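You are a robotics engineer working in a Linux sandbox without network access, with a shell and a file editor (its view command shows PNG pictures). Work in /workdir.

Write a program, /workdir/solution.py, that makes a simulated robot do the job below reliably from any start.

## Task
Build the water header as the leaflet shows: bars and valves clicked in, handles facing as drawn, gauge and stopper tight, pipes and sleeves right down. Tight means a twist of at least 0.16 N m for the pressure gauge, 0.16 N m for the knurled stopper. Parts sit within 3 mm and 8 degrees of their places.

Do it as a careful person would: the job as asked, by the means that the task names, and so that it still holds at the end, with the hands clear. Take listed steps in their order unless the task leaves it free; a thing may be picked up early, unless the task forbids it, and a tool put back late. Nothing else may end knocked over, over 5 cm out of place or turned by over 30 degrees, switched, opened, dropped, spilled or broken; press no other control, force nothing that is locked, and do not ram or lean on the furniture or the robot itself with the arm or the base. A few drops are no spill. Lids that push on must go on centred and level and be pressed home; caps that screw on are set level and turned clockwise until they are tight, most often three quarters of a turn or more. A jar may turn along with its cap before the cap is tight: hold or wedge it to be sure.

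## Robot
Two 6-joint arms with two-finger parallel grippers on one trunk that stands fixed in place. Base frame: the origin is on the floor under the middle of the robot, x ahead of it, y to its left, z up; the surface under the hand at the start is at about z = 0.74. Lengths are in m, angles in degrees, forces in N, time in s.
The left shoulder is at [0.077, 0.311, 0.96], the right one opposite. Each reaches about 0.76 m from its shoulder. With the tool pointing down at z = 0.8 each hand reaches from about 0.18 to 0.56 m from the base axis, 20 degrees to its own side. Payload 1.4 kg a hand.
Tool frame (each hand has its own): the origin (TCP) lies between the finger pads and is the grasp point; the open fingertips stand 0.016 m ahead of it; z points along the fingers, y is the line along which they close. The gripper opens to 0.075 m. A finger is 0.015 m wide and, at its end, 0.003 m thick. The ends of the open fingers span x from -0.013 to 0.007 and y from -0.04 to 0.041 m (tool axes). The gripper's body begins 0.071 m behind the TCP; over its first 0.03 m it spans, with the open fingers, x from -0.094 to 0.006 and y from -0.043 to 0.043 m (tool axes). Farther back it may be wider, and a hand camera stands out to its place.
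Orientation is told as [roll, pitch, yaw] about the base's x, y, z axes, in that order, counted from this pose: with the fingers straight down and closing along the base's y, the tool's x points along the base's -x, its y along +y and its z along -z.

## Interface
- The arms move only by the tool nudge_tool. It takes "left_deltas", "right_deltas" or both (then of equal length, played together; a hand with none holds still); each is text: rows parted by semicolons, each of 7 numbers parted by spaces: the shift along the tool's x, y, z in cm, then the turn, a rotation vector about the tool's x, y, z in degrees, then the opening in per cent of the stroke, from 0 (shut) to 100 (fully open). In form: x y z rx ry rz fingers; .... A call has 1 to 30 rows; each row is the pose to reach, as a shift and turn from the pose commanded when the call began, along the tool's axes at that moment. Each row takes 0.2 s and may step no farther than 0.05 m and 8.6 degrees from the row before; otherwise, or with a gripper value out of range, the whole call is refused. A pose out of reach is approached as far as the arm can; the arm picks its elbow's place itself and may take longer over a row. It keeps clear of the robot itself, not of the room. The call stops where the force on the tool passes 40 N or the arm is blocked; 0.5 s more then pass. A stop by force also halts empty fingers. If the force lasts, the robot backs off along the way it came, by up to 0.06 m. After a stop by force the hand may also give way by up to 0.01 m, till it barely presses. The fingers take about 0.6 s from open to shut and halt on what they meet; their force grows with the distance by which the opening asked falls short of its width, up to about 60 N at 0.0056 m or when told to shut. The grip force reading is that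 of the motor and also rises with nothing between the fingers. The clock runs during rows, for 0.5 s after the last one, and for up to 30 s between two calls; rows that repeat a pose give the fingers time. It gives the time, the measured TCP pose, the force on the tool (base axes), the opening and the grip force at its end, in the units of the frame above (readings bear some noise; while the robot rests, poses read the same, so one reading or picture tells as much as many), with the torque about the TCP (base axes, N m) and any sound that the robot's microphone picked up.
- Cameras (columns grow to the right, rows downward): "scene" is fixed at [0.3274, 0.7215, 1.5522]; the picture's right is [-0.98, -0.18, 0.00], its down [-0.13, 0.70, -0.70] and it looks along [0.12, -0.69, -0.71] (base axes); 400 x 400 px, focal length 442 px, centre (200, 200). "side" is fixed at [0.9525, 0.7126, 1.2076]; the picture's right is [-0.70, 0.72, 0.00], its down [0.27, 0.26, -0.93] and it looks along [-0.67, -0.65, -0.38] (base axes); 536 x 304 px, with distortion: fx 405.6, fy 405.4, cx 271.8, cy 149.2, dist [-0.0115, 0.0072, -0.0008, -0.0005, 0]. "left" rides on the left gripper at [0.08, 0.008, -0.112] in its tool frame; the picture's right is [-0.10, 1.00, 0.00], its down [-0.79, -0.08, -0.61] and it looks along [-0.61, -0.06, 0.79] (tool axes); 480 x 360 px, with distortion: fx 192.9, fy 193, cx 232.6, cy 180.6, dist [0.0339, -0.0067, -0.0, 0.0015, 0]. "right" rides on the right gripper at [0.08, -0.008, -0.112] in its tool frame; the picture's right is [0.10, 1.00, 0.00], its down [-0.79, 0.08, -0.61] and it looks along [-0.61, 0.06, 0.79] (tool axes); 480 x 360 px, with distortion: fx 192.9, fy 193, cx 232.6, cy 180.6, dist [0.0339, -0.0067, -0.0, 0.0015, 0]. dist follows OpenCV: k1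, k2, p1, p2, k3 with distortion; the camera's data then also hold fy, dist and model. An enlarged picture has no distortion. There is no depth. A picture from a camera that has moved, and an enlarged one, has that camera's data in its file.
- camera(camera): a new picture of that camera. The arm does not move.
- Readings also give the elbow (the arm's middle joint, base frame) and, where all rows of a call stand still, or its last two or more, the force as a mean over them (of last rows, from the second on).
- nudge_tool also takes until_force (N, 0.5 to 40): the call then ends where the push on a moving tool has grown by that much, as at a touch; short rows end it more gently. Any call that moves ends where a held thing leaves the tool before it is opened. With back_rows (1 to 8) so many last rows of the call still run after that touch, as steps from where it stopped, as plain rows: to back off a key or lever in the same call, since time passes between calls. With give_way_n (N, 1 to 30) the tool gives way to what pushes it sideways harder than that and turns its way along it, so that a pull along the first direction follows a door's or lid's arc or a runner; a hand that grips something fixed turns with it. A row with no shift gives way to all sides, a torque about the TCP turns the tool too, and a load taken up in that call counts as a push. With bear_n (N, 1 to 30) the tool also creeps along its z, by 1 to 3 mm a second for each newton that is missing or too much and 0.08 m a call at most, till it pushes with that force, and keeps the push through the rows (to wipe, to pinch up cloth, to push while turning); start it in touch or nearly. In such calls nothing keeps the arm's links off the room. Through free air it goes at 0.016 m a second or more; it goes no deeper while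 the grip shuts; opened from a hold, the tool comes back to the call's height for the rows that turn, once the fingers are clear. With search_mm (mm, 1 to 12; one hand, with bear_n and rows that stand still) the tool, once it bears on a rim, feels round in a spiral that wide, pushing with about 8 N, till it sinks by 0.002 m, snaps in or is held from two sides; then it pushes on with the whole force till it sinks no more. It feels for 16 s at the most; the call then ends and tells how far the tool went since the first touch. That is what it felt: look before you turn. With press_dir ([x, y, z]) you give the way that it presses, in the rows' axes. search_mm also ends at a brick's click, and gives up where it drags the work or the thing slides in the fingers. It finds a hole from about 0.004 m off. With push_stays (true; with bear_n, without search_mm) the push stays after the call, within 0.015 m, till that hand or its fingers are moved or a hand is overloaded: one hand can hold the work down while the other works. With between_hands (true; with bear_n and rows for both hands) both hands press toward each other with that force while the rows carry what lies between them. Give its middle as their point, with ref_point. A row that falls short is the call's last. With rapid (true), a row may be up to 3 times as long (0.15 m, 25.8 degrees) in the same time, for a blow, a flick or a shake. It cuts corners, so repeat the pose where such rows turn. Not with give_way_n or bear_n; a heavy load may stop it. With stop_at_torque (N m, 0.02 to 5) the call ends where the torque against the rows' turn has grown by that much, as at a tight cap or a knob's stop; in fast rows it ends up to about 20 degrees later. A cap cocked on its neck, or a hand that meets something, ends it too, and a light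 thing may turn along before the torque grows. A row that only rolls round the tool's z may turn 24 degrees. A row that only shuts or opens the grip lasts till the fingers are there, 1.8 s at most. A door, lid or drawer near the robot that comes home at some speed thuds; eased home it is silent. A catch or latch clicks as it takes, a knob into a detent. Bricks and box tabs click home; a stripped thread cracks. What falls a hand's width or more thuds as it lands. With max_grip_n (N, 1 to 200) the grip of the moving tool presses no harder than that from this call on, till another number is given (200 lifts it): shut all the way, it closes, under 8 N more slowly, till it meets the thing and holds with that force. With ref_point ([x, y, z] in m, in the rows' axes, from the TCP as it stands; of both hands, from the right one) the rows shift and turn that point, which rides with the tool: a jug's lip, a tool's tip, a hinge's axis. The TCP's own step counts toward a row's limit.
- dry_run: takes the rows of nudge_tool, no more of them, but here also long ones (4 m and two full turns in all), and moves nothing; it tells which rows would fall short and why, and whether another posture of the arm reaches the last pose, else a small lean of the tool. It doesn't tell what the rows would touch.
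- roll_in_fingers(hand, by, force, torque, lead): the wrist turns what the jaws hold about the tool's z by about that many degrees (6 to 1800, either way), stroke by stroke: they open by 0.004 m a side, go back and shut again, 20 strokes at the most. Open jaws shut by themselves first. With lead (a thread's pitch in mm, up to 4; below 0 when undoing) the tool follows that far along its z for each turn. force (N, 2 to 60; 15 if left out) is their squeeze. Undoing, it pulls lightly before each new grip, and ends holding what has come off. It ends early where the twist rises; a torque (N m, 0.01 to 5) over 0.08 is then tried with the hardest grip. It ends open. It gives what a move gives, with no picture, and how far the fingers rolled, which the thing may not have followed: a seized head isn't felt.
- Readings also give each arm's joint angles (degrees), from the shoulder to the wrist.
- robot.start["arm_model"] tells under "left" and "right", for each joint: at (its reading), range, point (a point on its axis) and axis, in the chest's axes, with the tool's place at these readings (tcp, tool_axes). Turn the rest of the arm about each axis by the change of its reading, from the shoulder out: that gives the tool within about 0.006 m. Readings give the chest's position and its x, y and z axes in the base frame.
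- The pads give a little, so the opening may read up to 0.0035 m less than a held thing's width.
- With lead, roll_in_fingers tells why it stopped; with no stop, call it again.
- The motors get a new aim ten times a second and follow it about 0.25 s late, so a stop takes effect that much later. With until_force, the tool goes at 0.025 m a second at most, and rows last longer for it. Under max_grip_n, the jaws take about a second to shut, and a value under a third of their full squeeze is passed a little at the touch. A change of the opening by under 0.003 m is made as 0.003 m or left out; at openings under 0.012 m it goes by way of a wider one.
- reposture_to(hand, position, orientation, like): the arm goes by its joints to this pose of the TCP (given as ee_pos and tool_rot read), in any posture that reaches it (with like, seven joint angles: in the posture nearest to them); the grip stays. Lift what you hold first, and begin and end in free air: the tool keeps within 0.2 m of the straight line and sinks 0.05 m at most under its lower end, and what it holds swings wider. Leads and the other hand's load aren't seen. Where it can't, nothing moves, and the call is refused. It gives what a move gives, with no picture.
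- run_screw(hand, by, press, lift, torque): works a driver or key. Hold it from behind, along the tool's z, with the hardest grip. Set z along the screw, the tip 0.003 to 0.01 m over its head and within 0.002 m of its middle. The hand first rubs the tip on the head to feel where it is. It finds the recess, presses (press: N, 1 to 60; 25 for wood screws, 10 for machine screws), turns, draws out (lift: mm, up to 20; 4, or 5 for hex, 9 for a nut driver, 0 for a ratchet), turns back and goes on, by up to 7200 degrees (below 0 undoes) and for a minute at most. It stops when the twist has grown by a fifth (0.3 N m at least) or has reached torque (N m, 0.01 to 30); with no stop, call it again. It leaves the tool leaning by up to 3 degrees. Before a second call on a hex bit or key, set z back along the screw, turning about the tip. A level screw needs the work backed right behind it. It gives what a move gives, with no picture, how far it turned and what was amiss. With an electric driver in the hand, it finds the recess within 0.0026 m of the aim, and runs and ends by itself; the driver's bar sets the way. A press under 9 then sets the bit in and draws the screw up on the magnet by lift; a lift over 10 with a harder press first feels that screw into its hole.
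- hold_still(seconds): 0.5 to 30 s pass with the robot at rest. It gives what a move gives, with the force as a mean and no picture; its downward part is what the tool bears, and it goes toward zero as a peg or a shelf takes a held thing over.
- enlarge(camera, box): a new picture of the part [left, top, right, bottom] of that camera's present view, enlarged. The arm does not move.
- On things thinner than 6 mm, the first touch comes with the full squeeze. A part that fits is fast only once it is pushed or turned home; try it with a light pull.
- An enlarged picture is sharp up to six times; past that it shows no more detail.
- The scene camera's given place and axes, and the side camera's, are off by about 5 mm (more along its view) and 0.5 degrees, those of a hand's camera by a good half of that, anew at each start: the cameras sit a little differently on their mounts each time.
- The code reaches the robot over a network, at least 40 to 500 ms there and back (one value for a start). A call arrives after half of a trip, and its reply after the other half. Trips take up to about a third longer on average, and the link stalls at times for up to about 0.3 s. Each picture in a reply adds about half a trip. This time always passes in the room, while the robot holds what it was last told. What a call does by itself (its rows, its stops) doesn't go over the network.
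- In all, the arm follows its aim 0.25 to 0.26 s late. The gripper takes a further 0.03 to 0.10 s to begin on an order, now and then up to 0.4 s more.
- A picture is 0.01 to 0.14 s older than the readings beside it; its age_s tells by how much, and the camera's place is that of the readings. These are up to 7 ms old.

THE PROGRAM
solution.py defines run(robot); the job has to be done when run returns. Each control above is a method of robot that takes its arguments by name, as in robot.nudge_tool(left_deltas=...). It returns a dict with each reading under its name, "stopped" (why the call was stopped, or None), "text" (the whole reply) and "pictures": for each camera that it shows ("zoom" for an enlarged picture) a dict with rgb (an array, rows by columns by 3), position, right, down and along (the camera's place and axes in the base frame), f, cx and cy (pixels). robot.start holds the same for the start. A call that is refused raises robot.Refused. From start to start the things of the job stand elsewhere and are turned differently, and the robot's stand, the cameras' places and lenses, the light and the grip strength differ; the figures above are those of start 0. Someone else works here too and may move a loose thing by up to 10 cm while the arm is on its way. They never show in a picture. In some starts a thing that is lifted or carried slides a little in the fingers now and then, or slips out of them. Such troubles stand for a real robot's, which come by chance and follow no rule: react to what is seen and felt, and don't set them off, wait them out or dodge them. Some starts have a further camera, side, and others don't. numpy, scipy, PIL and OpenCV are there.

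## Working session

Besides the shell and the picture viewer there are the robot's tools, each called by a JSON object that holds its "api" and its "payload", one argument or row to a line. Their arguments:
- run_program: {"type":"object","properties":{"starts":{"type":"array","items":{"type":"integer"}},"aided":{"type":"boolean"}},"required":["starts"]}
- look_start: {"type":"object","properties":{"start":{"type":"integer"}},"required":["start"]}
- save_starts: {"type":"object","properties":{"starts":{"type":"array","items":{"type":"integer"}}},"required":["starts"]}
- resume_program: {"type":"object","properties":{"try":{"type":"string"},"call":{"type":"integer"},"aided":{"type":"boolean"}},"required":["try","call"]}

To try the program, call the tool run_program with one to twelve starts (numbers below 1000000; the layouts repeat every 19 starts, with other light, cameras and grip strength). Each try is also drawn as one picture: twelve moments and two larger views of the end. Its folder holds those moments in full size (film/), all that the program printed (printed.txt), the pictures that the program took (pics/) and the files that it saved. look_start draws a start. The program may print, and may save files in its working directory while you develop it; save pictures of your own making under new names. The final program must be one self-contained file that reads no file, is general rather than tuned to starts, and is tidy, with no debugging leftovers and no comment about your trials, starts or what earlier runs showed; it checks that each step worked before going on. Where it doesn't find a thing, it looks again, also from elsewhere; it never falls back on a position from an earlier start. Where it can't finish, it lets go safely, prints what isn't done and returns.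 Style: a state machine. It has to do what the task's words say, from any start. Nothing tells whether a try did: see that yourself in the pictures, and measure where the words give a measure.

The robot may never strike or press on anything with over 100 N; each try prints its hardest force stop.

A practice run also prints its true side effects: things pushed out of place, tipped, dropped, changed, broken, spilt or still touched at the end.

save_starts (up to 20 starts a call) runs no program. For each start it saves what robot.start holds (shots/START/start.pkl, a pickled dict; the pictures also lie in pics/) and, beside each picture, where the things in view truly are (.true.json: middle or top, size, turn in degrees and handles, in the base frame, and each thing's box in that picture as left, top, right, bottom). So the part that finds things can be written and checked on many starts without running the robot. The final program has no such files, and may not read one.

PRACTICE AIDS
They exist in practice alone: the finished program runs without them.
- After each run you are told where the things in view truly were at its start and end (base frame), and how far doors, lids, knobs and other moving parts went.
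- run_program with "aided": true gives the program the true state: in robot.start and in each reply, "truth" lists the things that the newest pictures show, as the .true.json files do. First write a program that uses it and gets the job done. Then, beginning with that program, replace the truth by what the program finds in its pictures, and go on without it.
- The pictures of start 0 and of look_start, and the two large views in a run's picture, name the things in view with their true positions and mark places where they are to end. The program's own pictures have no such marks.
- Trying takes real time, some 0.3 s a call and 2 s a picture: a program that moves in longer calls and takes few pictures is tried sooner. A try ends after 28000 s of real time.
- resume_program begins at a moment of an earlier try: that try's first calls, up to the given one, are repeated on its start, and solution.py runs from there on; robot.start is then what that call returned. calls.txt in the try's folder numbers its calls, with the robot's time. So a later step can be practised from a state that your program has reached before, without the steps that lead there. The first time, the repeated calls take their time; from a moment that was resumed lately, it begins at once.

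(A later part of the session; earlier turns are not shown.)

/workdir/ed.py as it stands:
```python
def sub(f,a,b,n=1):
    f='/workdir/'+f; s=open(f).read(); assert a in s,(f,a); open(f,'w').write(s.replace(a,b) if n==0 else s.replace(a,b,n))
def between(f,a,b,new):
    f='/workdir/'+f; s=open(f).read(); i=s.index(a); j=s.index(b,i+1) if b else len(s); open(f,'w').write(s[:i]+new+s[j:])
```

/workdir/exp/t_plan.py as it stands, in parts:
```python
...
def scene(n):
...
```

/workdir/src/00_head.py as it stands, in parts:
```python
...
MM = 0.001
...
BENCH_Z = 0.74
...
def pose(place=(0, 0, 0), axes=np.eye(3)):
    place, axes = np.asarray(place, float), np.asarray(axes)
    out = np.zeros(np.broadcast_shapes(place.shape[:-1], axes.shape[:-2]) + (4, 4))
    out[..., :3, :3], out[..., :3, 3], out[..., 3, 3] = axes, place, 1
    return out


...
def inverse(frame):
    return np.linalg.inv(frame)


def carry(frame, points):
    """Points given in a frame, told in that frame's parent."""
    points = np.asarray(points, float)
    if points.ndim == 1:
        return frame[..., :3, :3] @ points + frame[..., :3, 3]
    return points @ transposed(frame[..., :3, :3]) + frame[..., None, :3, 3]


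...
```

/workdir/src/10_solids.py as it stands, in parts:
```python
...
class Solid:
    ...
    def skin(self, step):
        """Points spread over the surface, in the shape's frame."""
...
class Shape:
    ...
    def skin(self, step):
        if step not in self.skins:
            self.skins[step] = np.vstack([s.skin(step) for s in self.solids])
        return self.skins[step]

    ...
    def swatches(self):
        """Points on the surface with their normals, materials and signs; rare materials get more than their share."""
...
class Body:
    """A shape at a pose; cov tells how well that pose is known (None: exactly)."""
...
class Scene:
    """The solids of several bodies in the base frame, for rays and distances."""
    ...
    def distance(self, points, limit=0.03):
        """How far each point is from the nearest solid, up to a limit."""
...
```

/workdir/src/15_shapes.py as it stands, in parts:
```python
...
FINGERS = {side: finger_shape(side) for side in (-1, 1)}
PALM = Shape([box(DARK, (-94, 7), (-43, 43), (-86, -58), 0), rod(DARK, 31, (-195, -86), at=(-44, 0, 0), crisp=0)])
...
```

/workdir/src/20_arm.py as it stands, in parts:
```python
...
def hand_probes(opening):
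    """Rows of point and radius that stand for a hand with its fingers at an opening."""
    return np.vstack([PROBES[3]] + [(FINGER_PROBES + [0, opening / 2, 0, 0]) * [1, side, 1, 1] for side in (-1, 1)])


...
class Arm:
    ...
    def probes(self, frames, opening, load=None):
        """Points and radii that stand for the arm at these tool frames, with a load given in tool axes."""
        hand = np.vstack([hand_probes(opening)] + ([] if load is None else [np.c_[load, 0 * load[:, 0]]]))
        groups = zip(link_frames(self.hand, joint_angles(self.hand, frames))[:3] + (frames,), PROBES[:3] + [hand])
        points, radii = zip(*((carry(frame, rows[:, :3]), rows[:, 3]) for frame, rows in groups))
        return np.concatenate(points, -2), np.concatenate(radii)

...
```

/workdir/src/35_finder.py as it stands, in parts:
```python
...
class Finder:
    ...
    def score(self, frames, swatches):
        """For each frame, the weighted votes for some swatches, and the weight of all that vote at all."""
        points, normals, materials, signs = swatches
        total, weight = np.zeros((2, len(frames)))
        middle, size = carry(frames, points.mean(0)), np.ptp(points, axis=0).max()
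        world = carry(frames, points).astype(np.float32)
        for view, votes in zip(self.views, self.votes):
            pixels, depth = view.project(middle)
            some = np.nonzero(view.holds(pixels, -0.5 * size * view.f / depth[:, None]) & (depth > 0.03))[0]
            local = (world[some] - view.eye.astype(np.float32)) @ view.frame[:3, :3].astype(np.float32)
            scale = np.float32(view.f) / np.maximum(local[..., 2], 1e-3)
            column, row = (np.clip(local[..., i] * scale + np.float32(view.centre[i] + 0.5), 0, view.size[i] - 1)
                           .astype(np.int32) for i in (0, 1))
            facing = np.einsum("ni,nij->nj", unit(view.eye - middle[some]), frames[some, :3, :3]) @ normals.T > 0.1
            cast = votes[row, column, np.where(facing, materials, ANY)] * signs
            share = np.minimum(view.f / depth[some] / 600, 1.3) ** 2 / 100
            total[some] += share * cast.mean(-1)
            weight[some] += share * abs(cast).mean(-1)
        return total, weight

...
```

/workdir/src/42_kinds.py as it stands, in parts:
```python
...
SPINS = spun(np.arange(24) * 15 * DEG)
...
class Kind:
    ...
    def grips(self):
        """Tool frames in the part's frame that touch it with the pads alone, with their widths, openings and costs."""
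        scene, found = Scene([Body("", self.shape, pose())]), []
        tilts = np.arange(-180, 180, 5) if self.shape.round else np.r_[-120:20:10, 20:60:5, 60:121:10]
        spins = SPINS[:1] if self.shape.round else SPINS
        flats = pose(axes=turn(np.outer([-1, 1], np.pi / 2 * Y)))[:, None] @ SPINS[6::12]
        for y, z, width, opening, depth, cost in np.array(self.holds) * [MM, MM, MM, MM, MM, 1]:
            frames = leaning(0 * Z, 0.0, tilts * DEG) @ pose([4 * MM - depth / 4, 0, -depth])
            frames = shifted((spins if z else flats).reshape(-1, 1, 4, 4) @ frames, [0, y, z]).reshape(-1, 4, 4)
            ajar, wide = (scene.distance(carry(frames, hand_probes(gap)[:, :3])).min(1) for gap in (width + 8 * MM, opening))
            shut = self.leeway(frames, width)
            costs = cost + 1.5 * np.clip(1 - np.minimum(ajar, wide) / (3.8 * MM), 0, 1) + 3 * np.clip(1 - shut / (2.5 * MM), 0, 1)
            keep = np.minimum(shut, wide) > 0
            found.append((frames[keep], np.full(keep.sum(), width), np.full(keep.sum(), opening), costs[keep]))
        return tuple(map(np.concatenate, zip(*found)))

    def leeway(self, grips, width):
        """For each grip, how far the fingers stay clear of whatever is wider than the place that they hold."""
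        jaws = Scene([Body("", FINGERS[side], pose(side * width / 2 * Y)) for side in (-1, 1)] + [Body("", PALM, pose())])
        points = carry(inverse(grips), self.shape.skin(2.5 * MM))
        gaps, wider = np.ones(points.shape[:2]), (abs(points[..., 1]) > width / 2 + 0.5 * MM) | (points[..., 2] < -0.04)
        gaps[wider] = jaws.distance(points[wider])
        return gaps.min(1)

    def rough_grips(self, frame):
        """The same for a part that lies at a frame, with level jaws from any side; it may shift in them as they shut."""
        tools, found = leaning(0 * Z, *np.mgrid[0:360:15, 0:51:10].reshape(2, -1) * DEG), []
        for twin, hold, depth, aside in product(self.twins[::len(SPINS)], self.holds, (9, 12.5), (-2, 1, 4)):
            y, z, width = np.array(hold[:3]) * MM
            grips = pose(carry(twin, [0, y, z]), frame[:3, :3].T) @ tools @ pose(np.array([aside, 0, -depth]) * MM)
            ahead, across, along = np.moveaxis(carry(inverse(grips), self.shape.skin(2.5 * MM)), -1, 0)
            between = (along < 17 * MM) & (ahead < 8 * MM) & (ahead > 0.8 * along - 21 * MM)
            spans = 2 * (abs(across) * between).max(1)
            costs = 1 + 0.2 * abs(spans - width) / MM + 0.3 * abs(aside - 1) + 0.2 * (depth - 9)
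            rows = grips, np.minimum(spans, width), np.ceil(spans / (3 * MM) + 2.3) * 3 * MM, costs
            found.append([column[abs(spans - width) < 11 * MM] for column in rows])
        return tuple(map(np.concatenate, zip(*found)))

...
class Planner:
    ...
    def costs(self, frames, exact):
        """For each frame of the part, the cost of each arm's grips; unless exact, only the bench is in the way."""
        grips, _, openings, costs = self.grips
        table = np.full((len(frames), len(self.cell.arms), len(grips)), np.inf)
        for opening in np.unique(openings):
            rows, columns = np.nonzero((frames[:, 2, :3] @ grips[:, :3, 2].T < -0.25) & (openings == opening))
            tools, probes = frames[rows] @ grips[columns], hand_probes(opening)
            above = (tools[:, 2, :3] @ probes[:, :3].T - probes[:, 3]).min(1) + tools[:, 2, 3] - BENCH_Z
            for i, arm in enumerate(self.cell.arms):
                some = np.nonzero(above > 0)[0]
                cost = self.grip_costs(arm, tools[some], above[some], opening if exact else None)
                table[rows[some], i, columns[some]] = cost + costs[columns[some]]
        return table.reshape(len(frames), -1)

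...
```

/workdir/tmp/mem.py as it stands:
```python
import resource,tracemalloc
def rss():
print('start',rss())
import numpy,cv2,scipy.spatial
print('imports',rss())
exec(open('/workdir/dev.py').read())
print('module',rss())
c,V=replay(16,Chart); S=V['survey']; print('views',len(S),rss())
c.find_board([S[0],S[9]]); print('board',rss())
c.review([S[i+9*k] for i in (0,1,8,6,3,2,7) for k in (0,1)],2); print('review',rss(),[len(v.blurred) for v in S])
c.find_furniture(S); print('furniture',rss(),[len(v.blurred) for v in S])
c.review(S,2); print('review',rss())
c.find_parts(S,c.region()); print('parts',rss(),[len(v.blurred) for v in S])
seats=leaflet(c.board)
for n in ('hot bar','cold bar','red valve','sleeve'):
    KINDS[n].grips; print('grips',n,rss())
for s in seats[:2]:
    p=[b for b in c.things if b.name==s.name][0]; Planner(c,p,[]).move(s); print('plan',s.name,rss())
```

```bash
cd /workdir; cat src/00_head.py src/10_solids.py; grep -n "def clearances" -A40 src/*.py | head -80; grep -n "blurred" -r src exp/*.py *.py | grep -v solution.py; cat ed.py
```

```text
"""Builds the water header of the leaflet with two arms and their hand cameras.

Every thing on the bench has a simple solid model. The models are fitted to the
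edges in the pictures, which tells where the parts, the board and the hands
truly are. A state machine then takes the parts through the leaflet's steps.
"""
from contextlib import contextmanager, suppress
from copy import copy
from dataclasses import dataclass, replace
from enum import Enum
from functools import cached_property
from itertools import chain, combinations, islice, product, zip_longest

import numpy as np
import cv2
from scipy.spatial import ConvexHull
from scipy.spatial.transform import Rotation

MM = 0.001
DEG = np.pi / 180
HANDS = ("left", "right")
X, Y, Z = np.eye(3)
BENCH_Z = 0.74
RNG = np.random.default_rng(0)


# ---------------------------------------------------------------- poses

def norm(v):
    return np.sqrt((np.asarray(v) ** 2).sum(-1))


def unit(v):
    return np.asarray(v) / np.maximum(norm(v), 1e-12)[..., None]


def turn(vector):
    """Rotation matrices of rotation vectors."""
    angle = norm(vector)[..., None, None]
    skew = np.cross(np.eye(3), unit(vector)[..., None, :])
    return np.eye(3) + np.sin(angle) * skew + (1 - np.cos(angle)) * skew @ skew


def turn_vector(matrix):
    return Rotation.from_matrix(matrix.reshape(-1, 3, 3)).as_rotvec().reshape(matrix.shape[:-1])


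def transposed(matrix):
    return np.swapaxes(matrix, -1, -2)


def turn_onto(a, b):
    """The shortest rotation that takes direction a to direction b."""
    axis = np.cross(a, b)
    return turn(unit(axis) * np.arctan2(norm(axis), (a * b).sum(-1))[..., None])


def angle_between(a, b):
    return np.arctan2(norm(np.cross(a, b)), (a * b).sum(-1))


def wrap(angle):
    return (angle + np.pi) % (2 * np.pi) - np.pi


def pose(place=(0, 0, 0), axes=np.eye(3)):
    place, axes = np.asarray(place, float), np.asarray(axes)
    out = np.zeros(np.broadcast_shapes(place.shape[:-1], axes.shape[:-2]) + (4, 4))
    out[..., :3, :3], out[..., :3, 3], out[..., 3, 3] = axes, place, 1
    return out


def spun(angle):
    return pose(axes=turn(np.multiply.outer(angle, Z)))


def inverse(frame):
    return np.linalg.inv(frame)


def carry(frame, points):
    """Points given in a frame, told in that frame's parent."""
    points = np.asarray(points, float)
    if points.ndim == 1:
        return frame[..., :3, :3] @ points + frame[..., :3, 3]
    return points @ transposed(frame[..., :3, :3]) + frame[..., None, :3, 3]


def shifted(frame, shift):
    return pose(shift) @ frame


def twist_about(twist, centre):
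    """The motion that turns by twist[3:] about a centre and shifts by twist[:3]."""
    axes = turn(twist[..., 3:])
    return pose(centre + twist[..., :3] - (axes @ centre[..., None])[..., 0], axes)


def turned(frame, vector, centre):
    vector = np.asarray(vector, float)
    return twist_about(np.concatenate([0 * vector, vector], -1), centre) @ frame


def difference(new, old):
    """Shift and turn from one pose to another, in base axes."""
    return np.concatenate([(new - old)[..., :3, 3], turn_vector(new[..., :3, :3] @ transposed(old[..., :3, :3]))], -1)


def blend(a, b, share):
    step = difference(b, a) * np.asarray(share)[..., None]
    return pose(a[:3, 3] + step[..., :3], turn(step[..., 3:]) @ a[:3, :3])


def twist_pose(twist):
    return pose(twist[..., :3], turn(twist[..., 3:]))


def doubt(across, up, lean, spin):
    """Covariance of a pose from its spreads in mm and degrees."""
    return np.diag(np.r_[np.array([across, across, up]) * MM, np.array([lean, lean, spin]) * DEG] ** 2)


def turned_doubt(cov, axes):
    both = np.kron(np.eye(2), axes)
    return both @ cov @ both.T


# ---------------------------------------------------------------- solids

BENCH, WOOD, BRASS, COPPER, RED, BLUE, DARK, PALE, STEEL, PAPER, SHADE, ANY = range(12)


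class Solid:
    """A convex block of up to eight faces, or a cylinder along its own z."""

    def __init__(self, material, frame, half, radius=0.0, bore=0.0, corners=None, crisp=1.0):
        self.material, self.frame, self.half = material, frame, half
        self.radius, self.bore, self.crisp = radius, bore, crisp
        self.planes = np.tile([0, 0, 1, -9.0], (8, 1))
        if corners is None:
            self.planes[:2] = [[0, 0, 1, -half[2]], [0, 0, -1, -half[2]]]
            self.reach = np.hypot(radius, half[2])
            self.edges = self.rims()
            corners = np.vstack([radius * circle(12) + half[2] * end for end in (Z, -Z)])
        else:
            self.hull = ConvexHull(corners)
            first = np.unique(self.hull.equations.round(4) + 0.0, axis=0, return_index=True)[1]
            self.planes[:len(first)] = self.hull.equations[first]
            self.reach = norm(corners).max()
            self.edges = self.creases()
        self.corners = carry(frame, corners)

    def rims(self):
        """Rows of point, direction and the two faces' normals, one for each mm of edge."""
        rows = []
        for radius in filter(None, (self.radius, self.bore)):
            out = circle(int(2 * np.pi * radius / MM))
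            for end in (Z, -Z):
                cap = np.broadcast_to(end, out.shape)
                wall = out if radius == self.radius else cap
                rows.append(np.c_[radius * out + self.half[2] * end, np.cross(Z, out), cap, wall])
        return np.vstack(rows)

    def creases(self):
        hull, rows = self.hull, [np.zeros((0, 12))]
        for face, others in enumerate(hull.neighbors):
            for other in others[others > face] if self.crisp else ():
                one, two = hull.equations[[face, other], :3]
                a, b = hull.points[np.intersect1d(hull.simplices[face], hull.simplices[other])]
                count = int(norm(b - a) / MM)
                if one @ two < 0.99 and count > 2:
                    points = np.linspace(a, b, count + 1)[1:-1]
                    rows.append(np.c_[points, np.tile(np.r_[unit(b - a), one, two], (count - 1, 1))])
        return np.vstack(rows)

    def skin(self, step):
        """Points spread over the surface, in the shape's frame."""
        if self.radius:
            ring = circle(max(6, int(2 * np.pi * self.radius / step))) * self.radius
            levels = np.linspace(-1, 1, 2 + int(2 * self.half[2] / step)) * self.half[2]
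            points = [ring + z * Z for z in levels] + [ring[::2] / 2 + z * Z for z in levels[[0, -1]]]
        else:
            points = [self.hull.points]
            for a, b, c in self.hull.points[self.hull.simplices]:
                n = 1 + int(1.3 * max(norm(b - a), norm(c - a), norm(c - b)) / step)
                i, j = np.triu_indices(n + 1)
                points.append(a + np.outer(i / n, b - a) + np.outer(1 - j / n, c - a))
        points = np.vstack(points)
        return carry(self.frame, points[np.unique((1.3 * points / step).round(), axis=0, return_index=True)[1]])


def circle(count):
    angles = np.arange(count) * 2 * np.pi / count
    return np.c_[np.cos(angles), np.sin(angles), 0 * angles]


def block(material, corners, crisp=1.0):
    """The convex hull of corners given in mm."""
    corners = np.array(corners, float) * MM
    low, high = corners.min(0), corners.max(0)
    middle = (low + high) / 2
    return Solid(material, pose(middle), (high - low) / 2, corners=corners - middle, crisp=crisp)


def box(material, xs, ys, zs, crisp=1.0):
    return block(material, [(x, y, z) for x in xs for y in ys for z in zs], crisp)


def nut(material, flats, zs, y=0.0, spin=0.0, crisp=1.0):
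    ring = circle(6) @ turn(spin * DEG * Z).T * flats / np.sqrt(3)
    return block(material, np.vstack([ring + [0, y, z] for z in zs]), crisp)


def rod(material, radius, span, axis=Z, at=(0, 0, 0), bore=0.0, crisp=1.0):
    frame = pose((np.array(at) + axis * np.mean(span)) * MM, turn_onto(Z, axis))
    half = np.array([radius, radius, abs(span[1] - span[0]) / 2]) * MM
    return Solid(material, frame, half, radius * MM, bore * MM, crisp=crisp)


class Shape:
    """Solids joined rigidly."""

    FIELDS = ("material", "frame", "half", "radius", "bore", "crisp", "planes", "reach")

    def __init__(self, solids):
        self.solids = solids
        for name in self.FIELDS:
            setattr(self, name, np.array([getattr(s, name) for s in solids]))
        centres = self.frame[:, :3, 3]
        spans = (abs(self.frame[:, :3, :3]) @ self.half[..., None])[..., 0]
        self.low, self.high = (centres - spans).min(0), (centres + spans).max(0)
        self.middle, self.size = (self.low + self.high) / 2, norm(self.high - self.low) / 2
        self.centroid = np.average(centres, 0, self.half.prod(1))
        self.round = bool(self.radius.all())
        self.reversible = self.round and len(solids) == 1
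        self.flat = (self.high - self.low)[0] > 0.06
        self.skins = {}

    def skin(self, step):
        if step not in self.skins:
            self.skins[step] = np.vstack([s.skin(step) for s in self.solids])
        return self.skins[step]

    @cached_property
    def swatches(self):
        """Points on the surface with their normals, materials and signs; rare materials get more than their share."""
        scene, ways, rows = Scene([Body("", self, pose())]), unit(RNG.normal(size=(24, 3))), []
        for way in np.vstack([ways, -ways]):
            eye = self.middle + way
            rays = unit(RNG.uniform(self.low, self.high, (150, 3)) - eye)
            depth, solid, material, normal = scene.cast(eye, rays)
            rows.append(np.c_[eye + depth[:, None] * rays, normal, material, 1 + 0 * depth][solid >= 0])
        rows = np.vstack(rows)
        if self.flat:
            rows = np.vstack([self.margin(), rows[np.isin(rows[:, 6], (RED, BLUE))]])
        chosen = [RNG.permutation(np.nonzero(rows[:, 6] == m)[0]) for m in np.unique(rows[:, 6])]
        counts = np.sqrt([len(c) for c in chosen])
        total = 260 if self.flat else 130
        rows = rows[np.concatenate([c[:int(1 + total * n / counts.sum())] for c, n in zip(chosen, counts)])]
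        return rows[:, :3], rows[:, 3:6], rows[:, 6].astype(int), rows[:, 7].astype(np.int8)

    def margin(self):
        """Swatches just inside the upper face of the first solid, and with the other sign just outside it."""
        solid, ring = self.solids[0], circle(600)[:, :2]
        plane = solid.hull.equations[solid.hull.equations[:, 2].argmax()]
        corners = solid.corners[abs(solid.hull.points @ plane[:3] + plane[3]) < 1e-6]
        _, spans, axes = np.linalg.svd(corners - corners.mean(0))
        signs = np.resize([1, -1], len(ring))
        halves = spans[:2] / 2 - (signs * RNG.uniform(3 * MM, 20 * MM, len(ring)))[:, None]
        points = corners.mean(0) + ring / abs(ring).max(1)[:, None] * halves @ axes[:2]
        return np.c_[points, np.tile(np.r_[plane[:3], solid.material], (len(ring), 1)), signs]

    @cached_property
    def postures(self):
        """Turns in which the shape may be found, leaving aside a turn about the vertical."""
        if self.high[1] > 0.05:
            return turn(np.outer(np.arange(4) * np.pi / 2, Y))
        lying = turn(np.pi / 2 * Y) @ turn(np.outer(np.arange(8) * np.pi / 4, Z))
        return np.concatenate([lying, [np.eye(3)] * 7, [turn(np.pi * Y)]])

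    @cached_property
    def hull(self):
        points = self.skin(max(4 * MM, self.size / 12))
        return points[ConvexHull(points).vertices]


class Body:
    """A shape at a pose; cov tells how well that pose is known (None: exactly)."""

    def __init__(self, name, shape, frame, cov=None, holder=None):
        self.name, self.shape, self.frame, self.cov, self.holder = name, shape, frame, cov, holder
        self.support = self.seen = self.quality = self.merit = 0.0
        self.inspected = False

    @property
    def middle(self):
        return carry(self.frame, self.shape.middle)

    def corners(self):
        """For each solid, points whose hull it is."""
        return [carry(self.frame, solid.corners) for solid in self.shape.solids]

    def surround(self, margin):
        """Points that enclose the body with a margin."""
        return carry(self.frame, np.array(list(product(*zip(self.shape.low - margin, self.shape.high + margin)))))

    def loosen(self, *spreads):
        if self.cov is not None:
            self.cov = self.cov + doubt(*spreads)

    def rock(self, pivot, angle):
        """Allows for a lean by so many degrees about a pivot."""
        ways = np.c_[np.cross([X, Y], self.middle - pivot), [X, Y]] * angle * DEG
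        self.cov = self.cov + ways.T @ ways

    def put(self, frame):
        """Gives the body a new pose; its covariance turns with it."""
        if self.cov is not None:
            self.cov = turned_doubt(self.cov, frame[:3, :3] @ self.frame[:3, :3].T)
        self.frame = frame


class Scene:
    """The solids of several bodies in the base frame, for rays and distances."""

    def __init__(self, bodies):
        self.bodies = bodies
        for name in Shape.FIELDS:
            setattr(self, name, np.concatenate([getattr(b.shape, name) for b in bodies]))
        self.solids = [s for b in bodies for s in b.shape.solids]
        self.owner = np.concatenate([[i] * len(b.shape.solids) for i, b in enumerate(bodies)])
        self.frame = np.array([b.frame for b in bodies])[self.owner] @ self.frame
        self.axes, self.centre = self.frame[:, :3, :3], self.frame[:, :3, 3]

    def cast(self, eye, rays):
        """Depth, solid, material and normal of what unit rays from one eye meet first."""
        towards = self.centre - eye
        slack = (towards ** 2).sum(1) - self.reach ** 2
        ray, solid = np.nonzero(rays @ towards.T > np.where(slack > 0, np.sqrt(abs(slack)), -9))
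        start = np.einsum("mi,mij->mj", -towards, self.axes)
        height = (np.einsum("mki,mi->mk", self.planes[..., :3], start) + self.planes[..., 3])[solid]
        start, way = start[solid], np.einsum("ni,nij->nj", rays[ray], self.axes[solid])
        normals = self.planes[solid, :, :3]
        rate = np.einsum("nki,ni->nk", normals, way) + 1e-12
        times = -height / rate
        entries = np.where(rate < 0, times, -9)
        enter, leave = entries.max(1), np.where(rate > 0, times, 9).min(1)
        normal = normals[np.arange(len(ray)), entries.argmax(1)]
        radius = np.where(self.radius[solid] > 0, self.radius[solid], 99)
        a = (way[:, :2] ** 2).sum(1) + 1e-12
        b = (way[:, :2] * start[:, :2]).sum(1)
        square = b * b - a * ((start[:, :2] ** 2).sum(1) - radius ** 2)
        root = np.sqrt(abs(square))
        on_wall = (-b - root) / a > enter
        enter = np.where(on_wall, (-b - root) / a, enter)
        met = (square > 0) & (enter > 0) & (enter < np.minimum(leave, (root - b) / a))
        inside = norm((start + enter[:, None] * way)[:, :2]) < self.bore[solid]
        enter = np.where(inside, (np.sqrt(abs(square - a * (radius ** 2 - self.bore[solid] ** 2))) - b) / a, enter)
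        outward = unit((start + enter[:, None] * way) * [1, 1, 0])
        normal = np.where(on_wall[:, None], outward, np.where(inside[:, None], -outward, normal))
        hits = np.nonzero(met & (enter < leave))[0]
        hits = hits[np.argsort(-enter[hits])]
        out = np.full(len(rays), 9.0), np.full(len(rays), -1), np.full(len(rays), ANY), np.zeros_like(rays)
        normal = np.einsum("nij,nj->ni", self.axes[solid[hits]], normal[hits])
        for target, value in zip(out, (enter[hits], solid[hits], self.material[solid[hits]], normal)):
            target[ray[hits]] = value
        return out

    def distance(self, points, limit=0.03):
        """How far each point is from the nearest solid, up to a limit."""
        flat = points.reshape(-1, 3).astype(np.float32)
        out = np.full(len(flat), limit, np.float32)
        spans = (abs(self.axes) @ self.half[..., None])[..., 0] + limit
        lows, highs = self.centre - spans, self.centre + spans
        near = (lows < flat.max(0, initial=-9)).all(1) & (highs > flat.min(0, initial=9)).all(1)
        columns = np.ascontiguousarray(flat.T)
        for owner in np.unique(self.owner[near]):
            group = np.nonzero(near & (self.owner == owner))[0]
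            close = inside_box(columns, lows[group].min(0), highs[group].max(0))
            nearby = columns[:, close]
            for i in group if len(close) else ():
                chosen = close[inside_box(nearby, lows[i], highs[i])]
                if len(chosen):
                    local = self.axes[i].T @ (flat[chosen] - self.centre[i]).T
                    gap = (self.planes[i, :, :3] @ local + self.planes[i, :, 3:]).max(0)
                    if self.radius[i]:
                        gap = np.maximum(gap, np.hypot(local[0], local[1]) - self.radius[i])
                    out[chosen] = np.minimum(out[chosen], gap)
        return out.reshape(points.shape[:-1])


def inside_box(columns, low, high):
    low, high = low.astype(np.float32)[:, None], high.astype(np.float32)[:, None]
    return np.nonzero(((columns > low) & (columns < high)).all(0))[0]


src/40_plan.py:3:def clearances(arm, frames, opening, scene, load=None, margin=0.0):
src/40_plan.py-4-    """For each tool frame, the least room between the arm and the scene (30 mm at most); bulky parts keep a margin."""
src/40_plan.py-5-    out = [np.zeros(0)]
src/40_plan.py-6-    for start in range(0, len(frames), 200):
src/40_plan.py-7-        points, radii = arm.probes(frames[start:start + 200], opening, load)
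src/40_plan.py-8-        wide = radii > 10 * MM
src/40_plan.py-9-        out.append(np.minimum((scene.distance(points[:, wide], 0.075 + margin) - radii[wide]).min(1) - margin,
src/40_plan.py-10-                              (scene.distance(points[:, ~wide], 0.034) - radii[~wide]).min(1)))
src/40_plan.py-11-    return np.minimum(np.concatenate(out), 0.03)
src/40_plan.py-12-
src/40_plan.py-13-
src/40_plan.py-14-class Router:
src/40_plan.py-15-    """Finds a path of joint readings that keeps an arm and its load clear of a scene."""
src/40_plan.py-16-
src/40_plan.py-17-    ROOM = 22 * MM
src/40_plan.py-18-
src/40_plan.py-19-    def __init__(self, arm, scene):
src/40_plan.py-20-        self.arm, self.scene, self.load = arm, scene, arm.load()
src/40_plan.py-21-        self.opening = max(arm.width, arm.opening)
src/40_plan.py-22-
src/40_plan.py-23-    def room(self, path):
src/40_plan.py-24-        return clearances(self.arm, self.arm.model.frame(path), self.opening, self.scene, self.load)
src/40_plan.py-25-
src/40_plan.py-26-    def raised(self, q, height, way=Z):
src/40_plan.py-27-        """The farthest of a few poses straight above q, or along another way, that is within reach."""
src/40_plan.py-28-        frames = shifted(self.arm.model.frame(q), np.outer([1, 0.7, 0.4], height * way))
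src/40_plan.py-29-        return next((p for p in self.arm.model.joints(frames) if slack(p) > 2 * DEG), q)
src/40_plan.py-30-
src/40_plan.py-31-    def way_out(self, q, roomiest):
src/40_plan.py-32-        """A way between upward and back along the fingers, or the roomiest of some ways to any side."""
src/40_plan.py-33-        frame, share = self.arm.model.frame(q), RNG.random()
src/40_plan.py-34-        if not roomiest:
src/40_plan.py-35-            return share * Z - (1 - share) * frame[:3, 2]
src/40_plan.py-36-        ways = unit(RNG.normal(size=(12, 3)))
src/40_plan.py-37-        return ways[clearances(self.arm, shifted(frame, 12 * MM * ways), self.opening, self.scene, self.load).argmax()]
src/40_plan.py-38-
src/40_plan.py-39-    def leg(self, a, b):
src/40_plan.py-40-        frames = tool_frame(self.arm.hand, np.linspace(a, b, 9))
src/40_plan.py-41-        steps = difference(frames[1:], frames[:-1])
src/40_plan.py-42-        length = np.maximum(norm(steps[:, :3]), 0.3 * norm(steps[:, 3:])).sum()
src/40_plan.py-43-        return np.linspace(a, b, int(length / 0.011) + 2)[1:]
src/30_vision.py:23:        self.tint, self.blurred, self.hidden = np.zeros(3), {}, None
src/30_vision.py:79:        if blur not in self.blurred:
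src/30_vision.py:80:            self.blurred[blur] = cv2.GaussianBlur(self.rgb, (0, 0), blur)
src/30_vision.py:81:        return cv2.remap(self.blurred[blur], pixels.astype(np.float32), None, cv2.INTER_LINEAR,
debug.py:55:            if isinstance(o,View): return View.__new__,(View,),{k:v for k,v in o.__dict__.items() if k not in('rgb','blurred','hidden') or (o in obj.views and k!='blurred')}|{'blurred':{}}
def sub(f,a,b,n=1):
    f='/workdir/'+f; s=open(f).read(); assert a in s,(f,a); open(f,'w').write(s.replace(a,b) if n==0 else s.replace(a,b,n))
def between(f,a,b,new):
    f='/workdir/'+f; s=open(f).read(); i=s.index(a); j=s.index(b,i+1) if b else len(s); open(f,'w').write(s[:i]+new+s[j:])
```

```bash
cd /workdir; cat src/50_chart.py; sed -n 140,420p src/30_vision.py
```

```text
# ---------------------------------------------------------------- charting the bench


class Chart(Cell):
    """Finds the things on the bench in the views of a survey."""

    def __init__(self, robot):
        super().__init__(robot)
        self.board, self.furniture, self.views = None, {}, []

    def learn_tint(self, arm, views):
        """Takes the colour of the bare strip of bench before the robot."""
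        strip = np.c_[RNG.uniform([0.22, -0.45], [0.36, 0.5], (900, 2)), np.full(900, BENCH_Z)]
        colours = []
        for view in views:
            pixels = view.project(strip)[0]
            columns, rows = pixels[view.shows(pixels)].astype(int).T
            colours.append(view.rgb[rows, columns])
        arm.tint = np.median(colour_features(np.vstack(colours)), 0)
        for view in views:
            view.adapt(arm.tint)

    @contextmanager
    def recalling(self, views):
        """Thinks of the arms, for a while, as standing where they stood for some views."""
        now = [(arm, arm.q, arm.width) for arm in self.arms]
        for view in views:
            self.recall(view)
        yield
        for arm, q, arm.width in now:
            arm.take(q)

    def review(self, views, searches=1):
        for view in views:
            with self.recalling([view]):
                self.fit([view], searches)

    def trial(self, views, frame):
        """Fits a board and both hands to views; gives the board and what would be learnt, but keeps nothing."""
        board, before = Body("board", BOARD, frame, doubt(20, 0.01, 0.01, 4)), self.memory()
        self.things.append(board)
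        with self.recalling(views):
            self.fit_once(views, 4, 0.3)
        self.things.pop()
        learnt = self.memory()
        self.remember(before)
        return board, learnt

    def find_board(self, views):
        """Finds the board with one view of each arm; it then anchors everything else."""
        region = np.array([[0.35, -0.2], [0.7, 0.2]])
        frames = [frame for view in 2 * views for frame in Finder([view]).hunt_flat(BOARD, region)[:3]]
        boards = [self.trial(views, frame)[0] for frame in frames]
        if not any(board.support > 0.5 for board in boards):
            raise Setback("the board isn't in sight")
        board, learnt = self.trial(views, max(boards, key=lambda board: board.support ** 3 * board.seen).frame)
        self.remember(learnt)
        self.board, board.cov = board, None
        self.things += [board, Body("rack", RACK, board.frame)]

    def best(self, finder, name, shape, frames, cov, ground=None):
        """Fits a shape to the edges from each of some frames; gives the body that suits edges and colours best."""
        bodies = [Body(name, shape, frame, cov) for frame in frames]
        for body in bodies:
            views = sorted(finder.views, key=lambda view: -view.sight(body))[:6]
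            Fit(views, self.things + [body], [body]).run(2).commit()
            self.rate(body, finder, ground)
        return max(bodies, key=lambda body: body.merit, default=None)

    def rate(self, body, finder, ground):
        """Quality tells how well a body suits the pictures; merit also counts how much of them it accounts for."""
        if body.shape.flat:
            body.merit = body.quality = finder.score(body.frame[None], body.shape.swatches)[0][0] * body.support
        else:
            total, area = finder.cover(body, self.things)
            fault = ground.fault(body.shape, body.frame) if ground else 0
            body.quality = total / (area + 300) * body.support * max(1 - fault, 0)
            body.merit = body.quality * np.sqrt(area) * (1.15 if body.frame[2, 2] > 0.95 else 1)

    def finder(self, views):
        finder = Finder([view.still() for view in views])
        for body in self.things:
            if body.shape.crisp.any():
                finder.explain(body)
        return finder

    def region(self, low=(-9, -9), high=(9, 9)):
        """A part of the bench, given from the board's middle."""
        return self.board.frame[:2, 3] + np.clip([low, high], *BENCH_SPAN)

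    def front_places(self):
        """Points on the strip of bench before the board."""
        return np.array(list(product(self.board.frame[0, 3] - [0.245, 0.2, 0.155], np.arange(-0.24, 0.25, 0.08), [BENCH_Z])))

    def find_furniture(self, views):
        """Finds the leaflet and the trays, which are turned no more than a little; the pipes help to tell theirs."""
        for name, shape, region in (("leaflet", LEAFLET, self.region((0.08, -0.25), (9, 0.25))),
                                    ("pipe tray", PIPE_TRAY, self.region((-0.22, 0.22), (0.15, 0.48))),
                                    ("parts tray", PARTS_TRAY, self.region((-0.22, -0.48), (0.15, -0.22)))):
            finder, before = self.finder(views), [self.furniture[name].frame] if name in self.furniture else []
            sought = FULL_PIPE_TRAY if shape is PIPE_TRAY and not before else shape
            body = self.best(finder, name, sought, before + list(finder.hunt_flat(sought, region)), doubt(8, 0.01, 0.01, 3))
            if body is None:
                raise Setback("the %s isn't in sight" % name)
            body.shape, self.furniture[name] = shape, body
            self.things.append(body)

    def missing(self, names=KINDS):
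        """The names of the parts that haven't been found, one for each."""
        found = [body.name for body in self.things]
        return [name for name in names for _ in range(KINDS[name].count - found.count(name))]

    def candidates(self, finder, ground, name, region):
        """The best body of a kind at each likely place, until there are enough good ones."""
        shape, bodies = KINDS[name].shape, []
        for _, seeds in zip(range(10), finder.places(shape, region)):
            bodies.append(self.best(finder, name, shape, finder.hunt(shape, ground, seeds), doubt(2, 2, 5, 5), ground))
            good = [body for body in bodies if body.quality > 0.27]
            if len(good) and len(finder.distinct(shape, np.array([b.frame for b in good]), 9)) >= len(self.missing([name])):
                break
        return bodies

    @staticmethod
    def settle(body, ground):
        """Stands a nearly upright part right up, and lifts a small one out of the ground."""
        shape = body.shape
        if shape.reversible and body.frame[2, 2] < 0:
            body.frame = body.frame @ KINDS[body.name].twins[-1]
        if body.frame[2, 2] > np.cos((14 if shape.reversible else 6) * DEG) and shape.size < 0.05:
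            body.frame = turned(body.frame, turn_vector(turn_onto(body.frame[:3, 2], Z)), body.middle)
            body.cov = doubt(1, 0.7, 0.5, 2)
        gap = ground.gaps(shape, body.frame[None], ground.low)[0][0]
        if -5 * MM < gap < (3 * MM if shape.reversible else 0):
            body.frame = shifted(body.frame, -gap * Z)

    def find_parts(self, views, region):
        """Finds the parts that are missing: the big before the small, and the plain cases first."""
        finder, ground, names, pool = self.finder(views), Ground(self.things), list(KINDS), []
        rounds = ((names[:2], 0.2, 0), (names[2:4], 0.2, 0), (names[4:], 0.17, 0), (names, 0.13, 1), (names, 0.09, 0))
        for group, least, finder.colour_rank in rounds:
            for name in dict.fromkeys(self.missing(group)):
                pool += self.candidates(finder, ground, name, region)
            while True:
                open_ones = [body for body in pool if body.quality > least and body.name in self.missing(group)]
                if not open_ones:
                    break
                chosen = max(open_ones, key=lambda body: body.merit)
                self.settle(chosen, ground)
                self.things.append(chosen)
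                finder.explain(chosen)
                pool.remove(chosen)
                for body in pool:
                    if norm(body.middle - chosen.middle) < body.shape.size + chosen.shape.size:
                        self.rate(body, finder, ground)
        edges = solid.edges[stride // 2::stride]
        sight = eye - edges[:, :3]
        edges = edges[((sight * edges[:, 6:9]).sum(1) > 0) | ((sight * edges[:, 9:]).sum(1) > 0), :6]
        if 0 < solid.radius < norm(eye[:2]):
            count = int(2 * solid.half[2] / (stride * MM))
            levels = np.outer((np.arange(count) - (count - 1) / 2) * stride * MM, Z)
            for sign in (-1, 1):
                angle = np.arctan2(eye[1], eye[0]) + sign * np.arccos(solid.radius / norm(eye[:2]))
                line = levels + solid.radius * np.array([np.cos(angle), np.sin(angle), 0])
                edges = np.vstack([edges, np.c_[line, np.tile(Z, (count, 1))]])
        return np.c_[carry(frame, edges[:, :3]), edges[:, 3:] @ frame[:3, :3].T,
                     np.tile([i, stride * MM], (len(edges), 1))]

    def measure(self, reach):
        """Looks for edges up to reach (pixels, for each point) to both sides."""
        view, n = self.view, self.STEPS
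        self.step = np.clip(reach / (n - 4), np.maximum(0.6, 0.2 * MM * self.scale), None)
        self.evidence = self.offsets = np.zeros((len(self.points), 2 * n - 5))
        if not len(self.points):
            return
        line = self.pixels[:, None] + (np.arange(-n, n + 1) * self.step[:, None])[..., None] * self.across[:, None]
        aside = (self.across @ [[0, 1], [-1, 0]] * np.maximum(1.2, 0.6 * MM * self.scale)[:, None])[:, None]
        lanes = [view.sample(line + s * aside, 0.45 * np.median(self.step) + 0.2) for s in (-1, 0, 1)]
        colours = sum(lanes) / 3
        level = colours[:, 1:-1].mean(-1) + 25
        slope = norm(colours[:, 2:] - colours[:, :-2])
        drift = norm(lanes[2] - lanes[0])[:, 1:-1] * (self.step[:, None] / norm(aside))
        left, middle, right = slope[:, 1:-3], slope[:, 2:-2], slope[:, 3:-1]
        contrast = (np.maximum(slope - 1.2 * drift, 0) / level)[:, 2:-2]
        peak = (middle >= left) & (middle > right)
        cells = view.likeness(colours)
        before, after = cells[:, :-6], cells[:, 6:]
        first, second = self.materials[:, :1], self.materials[:, 1:]
        floor = np.where(self.own, 0.15, 0.5)
        fits = (np.maximum(LIKENESS[before, first], floor[:, :1]) * np.maximum(LIKENESS[after, second], floor[:, 1:]))
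        spills = np.maximum(LIKENESS[after, first] - LIKENESS[after, second],
                            LIKENESS[before, second] - LIKENESS[before, first])
        self.evidence = peak * contrast ** 2 / (contrast ** 2 + 0.07 ** 2) * fits * (1 - 0.7 * np.clip(spills, 0, 1))
        fine = np.clip((left - right) / (2 * (left - 2 * middle + right) - 1e-6), -0.5, 0.5)
        self.offsets = (np.arange(3 - n, n - 2) + fine) * self.step[:, None]

    def match(self, shift, width):
        """For edges shifted by so many pixels: where their evidence lies, and how much there is."""
        weights = self.evidence * np.exp(-0.5 * ((self.offsets - shift[:, None]) / width[:, None]) ** 2)
        sharp = weights ** 2
        best = weights.max(1, initial=0)
        return (sharp * self.offsets).sum(1) / (sharp.sum(1) + 1e-12), best * 1.25 / (best + 0.25)

    def profile(self, width):
        """Evidence as a function of the shift in steps, widened for a coarse search."""
        n = self.evidence.shape[1]
        kernel = np.exp(-0.5 * ((np.arange(-2, n + 2)[:, None] - np.arange(n)) / width) ** 2)
        kernel[[0, -1]] = 0
        return (self.evidence[:, None] * kernel).max(2, initial=0) * self.length[:, None]


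class Fit:
    """Moves the camera mounts and the bodies, as far as their covariances allow, onto the edges seen."""

    def __init__(self, views, bodies, wanted=None):
        self.views, self.bodies = views, bodies
        self.wanted = np.array([wanted is None or b in wanted for b in bodies])
        nodes = [v.mount for v in views] + [b for b, w in zip(bodies, self.wanted) if w and self.in_sight(b)]
        self.nodes = [n for n in dict.fromkeys(nodes) if n is not None and n.cov is not None]
        self.slots = {n: slice(6 * i, 6 * i + 6) for i, n in enumerate(self.nodes)}
        self.prior = np.zeros((6 * len(self.nodes),) * 2)
        for node, slot in self.slots.items():
            self.prior[slot, slot] = np.linalg.inv(node.cov)
        self.moved = np.zeros(len(self.prior))
        self.cov = np.linalg.inv(self.prior)

    def in_sight(self, body):
        for view in self.views:
            pixel, depth = view.project(body.middle)
            if view.holds(pixel, -1.5 * view.f * body.shape.size / depth):
                return True
        return False

    def run(self, searches=1, rounds=2):
        for i in range(searches):
            self.observe(self.cov * 0.2 ** i, 2.6)
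            self.apply(self.settle(self.search(0.45 ** i), (1.6, 1.2)))
        for i in range(rounds):
            self.observe(self.cov, 0)
            self.apply(self.settle(0 * self.moved, (3, 2, 1.5, 1.5) if i == 0 else (2, 1.5, 1.3)))
        return self

    @property
    def weakest(self):
        """The least support that any of the views gives to the things at rest."""
        resting = np.array([body.holder is None for body in self.bodies])
        lengths = [outline.length * resting[outline.owner] for outline in self.outlines]
        return min((outline.share @ length + 0.05) / (length.sum() + 0.1) for outline, length in zip(self.outlines, lengths))

    def commit(self):
        """Keeps what was learnt as the bodies' new covariances."""
        for node, slot in self.slots.items():
            node.cov = self.posterior[slot, slot] + 0.02 * (node.cov - self.posterior[slot, slot])
        return self

    def observe(self, cov, sigmas):
        scene = Scene(self.bodies)
        self.outlines = [Outline(view, scene, self.wanted) for view in self.views]
        self.slopes = [self.slope(outline) for outline in self.outlines]
        for outline, slope in zip(self.outlines, self.slopes):
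            outline.measure(sigmas * np.sqrt(np.maximum((slope @ cov * slope).sum(1), 0)))

    def slope(self, outline):
        """How far each edge point moves across itself for each twist of each node."""
        out = np.zeros((len(outline.points), len(self.moved)))
        for node, slot in self.slots.items():
            rides = np.array([b is node or b.holder is node for b in self.bodies], float)
            sign = (rides - (outline.view.mount is node))[outline.owner]
            rows = np.nonzero(sign)[0]
            pull = outline.pull[rows] * sign[rows, None]
            out[rows, slot] = np.c_[pull, np.cross(outline.points[rows] - node.middle, pull)]
        return out

    def search(self, spread):
        """A random search, node by node, for the twists with the most evidence."""
        slope = np.vstack([s / o.step[:, None] for s, o in zip(self.slopes, self.outlines)]).astype(np.float32)
        profiles = [np.vstack([o.profile(width) for o in self.outlines]) for width in (2.0, 1.0)]
        twist, last = 0 * self.moved, profiles[0].shape[1] - 1
        for node, slot in self.slots.items():
            rows = np.nonzero(slope[:, slot].any(1))[0]
            stride = 1 + len(rows) // 500
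            rows = rows[::stride]
            base = slope[rows] @ twist + last / 2 + 0.5
            root, best = np.linalg.cholesky(node.cov) * spread, np.zeros((1, 6))
            for size, count, profile in ((1.1, 700, 0), (0.4, 300, 0), (0.2, 200, 1), (0.1, 200, 1)):
                tries = np.vstack([best, best[RNG.integers(len(best), size=count)]
                                   + size * RNG.normal(size=(count, 6)) @ root.T])
                cells = np.clip(base + tries.astype(np.float32) @ slope[rows, slot].T, 0, last).astype(int)
                gain = profiles[profile][rows, cells].sum(1) * stride / (4 * MM)
                total = tries + self.moved[slot]
                best = tries[np.argsort(0.3 * (total @ self.prior[slot, slot] * total).sum(1) - gain)[:8]]
            twist[slot] = best[0]
        return twist

    def settle(self, twist, widths):
        for width in widths:
            matrix, vector = self.prior.copy(), -self.prior @ self.moved
            found, length = np.zeros((2, len(self.bodies)))
            for outline, slope in zip(self.outlines, self.slopes):
                offset, outline.share = outline.match(slope @ twist, width * outline.step + 0.15 * MM * outline.scale)
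                noise = (0.4 * outline.step) ** 2 + 0.3 ** 2 + (0.2 * MM * outline.scale) ** 2
                weight = outline.share * outline.length / (8 * MM) / noise
                matrix += slope.T * weight @ slope
                vector += slope.T @ (weight * offset)
                found += np.bincount(outline.owner, outline.share * outline.length, len(found))
                length += np.bincount(outline.owner, outline.length, len(found))
            twist = np.linalg.solve(matrix, vector)
        self.posterior = np.linalg.inv(matrix)
        for i in np.nonzero(self.wanted)[0]:
            self.bodies[i].seen, self.bodies[i].support = length[i], found[i] / (length[i] + 1e-9)
        return twist

    def apply(self, twist):
        self.moved += twist
        for node, slot in reversed(self.slots.items()):
            motion = twist_about(twist[slot], node.middle)
            riders = [b for b in self.bodies if b.holder is node] + [v for v in self.views if v.mount is node]
            for thing in [node] + riders:
                thing.frame = motion @ thing.frame
```

```bash
cd /workdir; cp -r src bak/052; cat > tmp/e.py <<'EOF'
from ed import *
sub('src/00_head.py','''def turn(vector):''','''def batches(rows, size):
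    """Rows in runs no longer than a size, so that the arrays made from them stay small."""
    return np.array_split(rows, len(rows) // size + 1)


def turn(vector):''')
sub('src/40_plan.py','''    out = [np.zeros(0)]
    for start in range(0, len(frames), 200):
        points, radii = arm.probes(frames[start:start + 200], opening, load)
''','''    out = [np.zeros(0)]
    for batch in batches(frames, 200) if len(frames) else ():
        points, radii = arm.probes(batch, opening, load)
''')
sub('src/42_kinds.py','''            ajar, wide = (scene.distance(carry(frames, hand_probes(gap)[:, :3])).min(1) for gap in (width + 8 * MM, opening))
            shut = self.leeway(frames, width)
''','''            shut, ajar, wide = np.hstack([self.leeways(batch, width, opening) for batch in batches(frames, 40)])
''')
sub('src/42_kinds.py','''        scene, found = Scene([Body("", self.shape, pose())]), []
        tilts = np.arange(-180, 180, 5) if self.shape.round else np.r_[-120:20:10, 20:60:5, 60:121:10]
        spins = SPINS[:1] if self.shape.round else SPINS
''','''        tilts = np.arange(-180, 180, 5) if self.shape.round else np.r_[-120:20:10, 20:60:5, 60:121:10]
        spins, found = SPINS[:1] if self.shape.round else SPINS, []
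''')
between('src/42_kinds.py','    def leeway(self, grips, width):','    def rough_grips','''    def leeways(self, grips, width, opening):
        """For each grip, how far the hand stays clear when shut (of all that is wider than the hold), ajar and open."""
        jaws = Scene([Body("", FINGERS[side], pose(side * width / 2 * Y)) for side in (-1, 1)] + [Body("", PALM, pose())])
        points, own = carry(inverse(grips), self.shape.skin(2.5 * MM)), Scene([Body("", self.shape, pose())])
        gaps, wider = np.ones(points.shape[:2]), (abs(points[..., 1]) > width / 2 + 0.5 * MM) | (points[..., 2] < -0.04)
        gaps[wider] = jaws.distance(points[wider])
        return [gaps.min(1)] + [own.distance(carry(grips, hand_probes(gap)[:, :3])).min(1) for gap in (width + 8 * MM, opening)]

''')
sub('src/42_kinds.py','''            above = (tools[:, 2, :3] @ probes[:, :3].T - probes[:, 3]).min(1) + tools[:, 2, 3] - BENCH_Z
''','''            above = np.concatenate([(ups @ probes[:, :3].T - probes[:, 3]).min(1) for ups in batches(tools[:, 2, :3], 1000)])
            above += tools[:, 2, 3] - BENCH_Z
''')
sub('src/35_finder.py','''        """For each frame, the weighted votes for some swatches, and the weight of all that vote at all."""
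        points, normals, materials, signs = swatches
''','''        """For each frame, the weighted votes for some swatches, and the weight of all that vote at all."""
        return np.hstack([self.poll(batch, *swatches) for batch in batches(frames, 150000 // len(swatches[0]))])

    def poll(self, frames, points, normals, materials, signs):
''')
sub('src/30_vision.py','''            self.blurred[blur] = cv2.GaussianBlur(self.rgb, (0, 0), blur)
''','''            self.blurred = {blur: cv2.GaussianBlur(self.rgb, (0, 0), blur)}
''')
EOF
PYTHONPATH=. python tmp/e.py; cat dev.py | head -60; time python tmp/mem.py
```

```text
"""dev helpers: exec(open('/workdir/dev.py').read())"""
import glob, json, pickle, os, time, sys
for _f in sorted(glob.glob('/workdir/src/*.py')): exec(compile(open(_f).read(),_f,'exec'))
np.set_printoptions(precision=2,suppress=True,linewidth=170)
def load_pic(f):
    c=json.load(open(f[:-4]+'.json')); c['rgb']=cv2.imread(f)[...,::-1]; return c
def draw(view,bodies,k=1,outline=None,text=''):
    im=cv2.resize(np.clip(view.rgb[...,::-1],0,255).astype('u1'),None,fx=k,fy=k,interpolation=cv2.INTER_CUBIC)
    o=outline or Outline(view,Scene(bodies),np.ones(len(bodies),bool))
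    sh=getattr(o,'share',np.ones(len(o.points)))
    for p,s in zip((o.pixels+.5)*k-.5,sh):
        cv2.circle(im,(int(p[0]*16),int(p[1]*16)),10,(0,255,0) if s>.4 else (255,0,255),-1,cv2.LINE_AA,4)
    cv2.putText(im,text,(3,12),0,.42,(255,255,0))
    return im
def sheet(ims,cols,out='/workdir/tmp/m.png'):
    h=max(i.shape[0] for i in ims); w=max(i.shape[1] for i in ims); M=np.zeros((-(-len(ims)//cols)*h,cols*w,3),'u1')
    for k,i in enumerate(ims): r,c=divmod(k,cols); M[r*h:r*h+i.shape[0],c*w:c*w+i.shape[1]]=i
    cv2.imwrite(out,M)
def with_pics(start):
    start=dict(start)
    if 'left' not in start.get('pictures',{}):
        start['pictures']={}
        for h in HANDS:
            F=pose(start[h+'_ee_pos'],Rotation.from_euler('xyz',start[h+'_tool_rot'],degrees=True).as_matrix()@DOWN)@CAMERA[h]
            start['pictures'][h]=dict(position=F[:3,3],right=F[:3,0],down=F[:3,1],along=F[:3,2])
    return start
def load_sv(n):
    start,rec=pickle.load(open('/workdir/data/sv/%d.pkl'%n,'rb'))
    for r in rec: r[2]['rgb']=cv2.imdecode(r[2]['rgb'],1)
    return with_pics(start),rec
class Replay:
    def __init__(s,start): s.start=start; s.pic=None
    def camera(s,camera): return {'pictures':{camera:s.pic}}
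def q_of(a,p): return joint_angles(a.hand,camera_frame(p)@inverse(CAMERA[a.hand]))
def replay(n,cls=None):
    start,rec=load_sv(n); c=(cls or Cell)(Replay(start)); V={'fingers':[],'survey':[],'leaflet':[],'leafzoom':[]}; q0=[a.q for a in c.arms]
    for a in c.arms: a.take(a.model.joints(leaning(np.array([.27,SHOULDER[a.hand][1]*1.47,1.0]),SHOULDER[a.hand][1]*1.4,0))); a.parked=a.q
    for tag,h,p,w,_ in rec:
        a=c.arms[h=='right']; c.robot.pic=p; a.width=w; a.take(q_of(a,p)); V[tag].append(c.snap(a)); a.take(a.parked)
    for a in c.arms:
        c.learn_tint(a,[v for v in V['survey'] if v.arm is a]); fs=[v for v in V['fingers'] if v.arm is a]
        for v in fs: v.adapt(a.tint)
        c.calibrate_camera(a,fs)
    for v in V['survey']:
        a=v.arm; a.width=v.width; a.take(v.q); c.recall(v)
        v.hidden=v.mask([p for b in a.bodies[:3]+c.other(a).bodies for p in b.corners()],int(v.f/45)); a.take(a.parked)
    return c,V
def yawed(x,y,z,a): return pose([x,y,z],turn(Z*a*DEG))
def shape_of(n):
    col=RED if('red' in n or 'hot' in n) else BLUE
    return PIPES[col] if 'pipe' in n else SLEEVE if 'sleeve' in n else BARS[col] if 'bar' in n else VALVES[col]
TRUTH=pickle.load(open('/workdir/data/truth.pkl','rb'))
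def crops(views,things,body,k=4,n=6,size=160):
    out=[]
    for v in sorted(views,key=lambda v:-v.still().sight(body))[:n]:
        v=v.still(); p,d=v.project(body.middle); r=1.25*body.shape.size*v.f/d+3; s=size/(2*r)
        M=np.array([[s,0,size/2-s*p[0]],[0,s,size/2-s*p[1]]]); im=cv2.warpAffine(np.clip(v.rgb[...,::-1],0,255).astype('u1'),M,(size,size),flags=cv2.INTER_CUBIC)
        B=things+([] if body in things else [body]); o=Outline(v,Scene(B),np.array([b is body for b in B])); o.measure(np.zeros(len(o.points))); sh=o.match(np.zeros(len(o.points)),1.3*o.step+.15*MM*o.scale)[1]
        for q,x in zip(o.pixels@M[:,:2].T+M[:,2],sh): cv2.circle(im,(int(q[0]*16),int(q[1]*16)),12,(0,255,0) if x>.4 else (255,0,255),-1,cv2.LINE_AA,4)
        out.append(np.ascontiguousarray(im[::-1,::-1]))
start rss 12 peak 12 MB
imports rss 77 peak 77 MB
module rss 109 peak 157 MB
views 18 rss 193 peak 193 MB
board rss 200 peak 259 MB
review rss 210 peak 259 MB [1, 1, 1, 1, 0, 0, 1, 1, 1, 1, 1, 1, 1, 0, 0, 1, 1, 1]
furniture rss 210 peak 336 MB [1, 1, 1, 1, 0, 0, 1, 1, 1, 1, 1, 1, 1, 0, 0, 1, 1, 1]
review rss 222 peak 336 MB
parts rss 290 peak 336 MB [1, 1, 1, 1, 1, 1, 1, 1, 1, 1, 1, 1, 1, 1, 1, 1, 1, 1]
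grips hot bar rss 290 peak 336 MB
grips cold bar rss 290 peak 336 MB
grips red valve rss 290 peak 336 MB
grips sleeve rss 290 peak 336 MB
plan hot bar rss 290 peak 336 MB
plan cold bar rss 290 peak 336 MB
real	1m8.723s
user	1m46.785s
sys	0m0.408s
```

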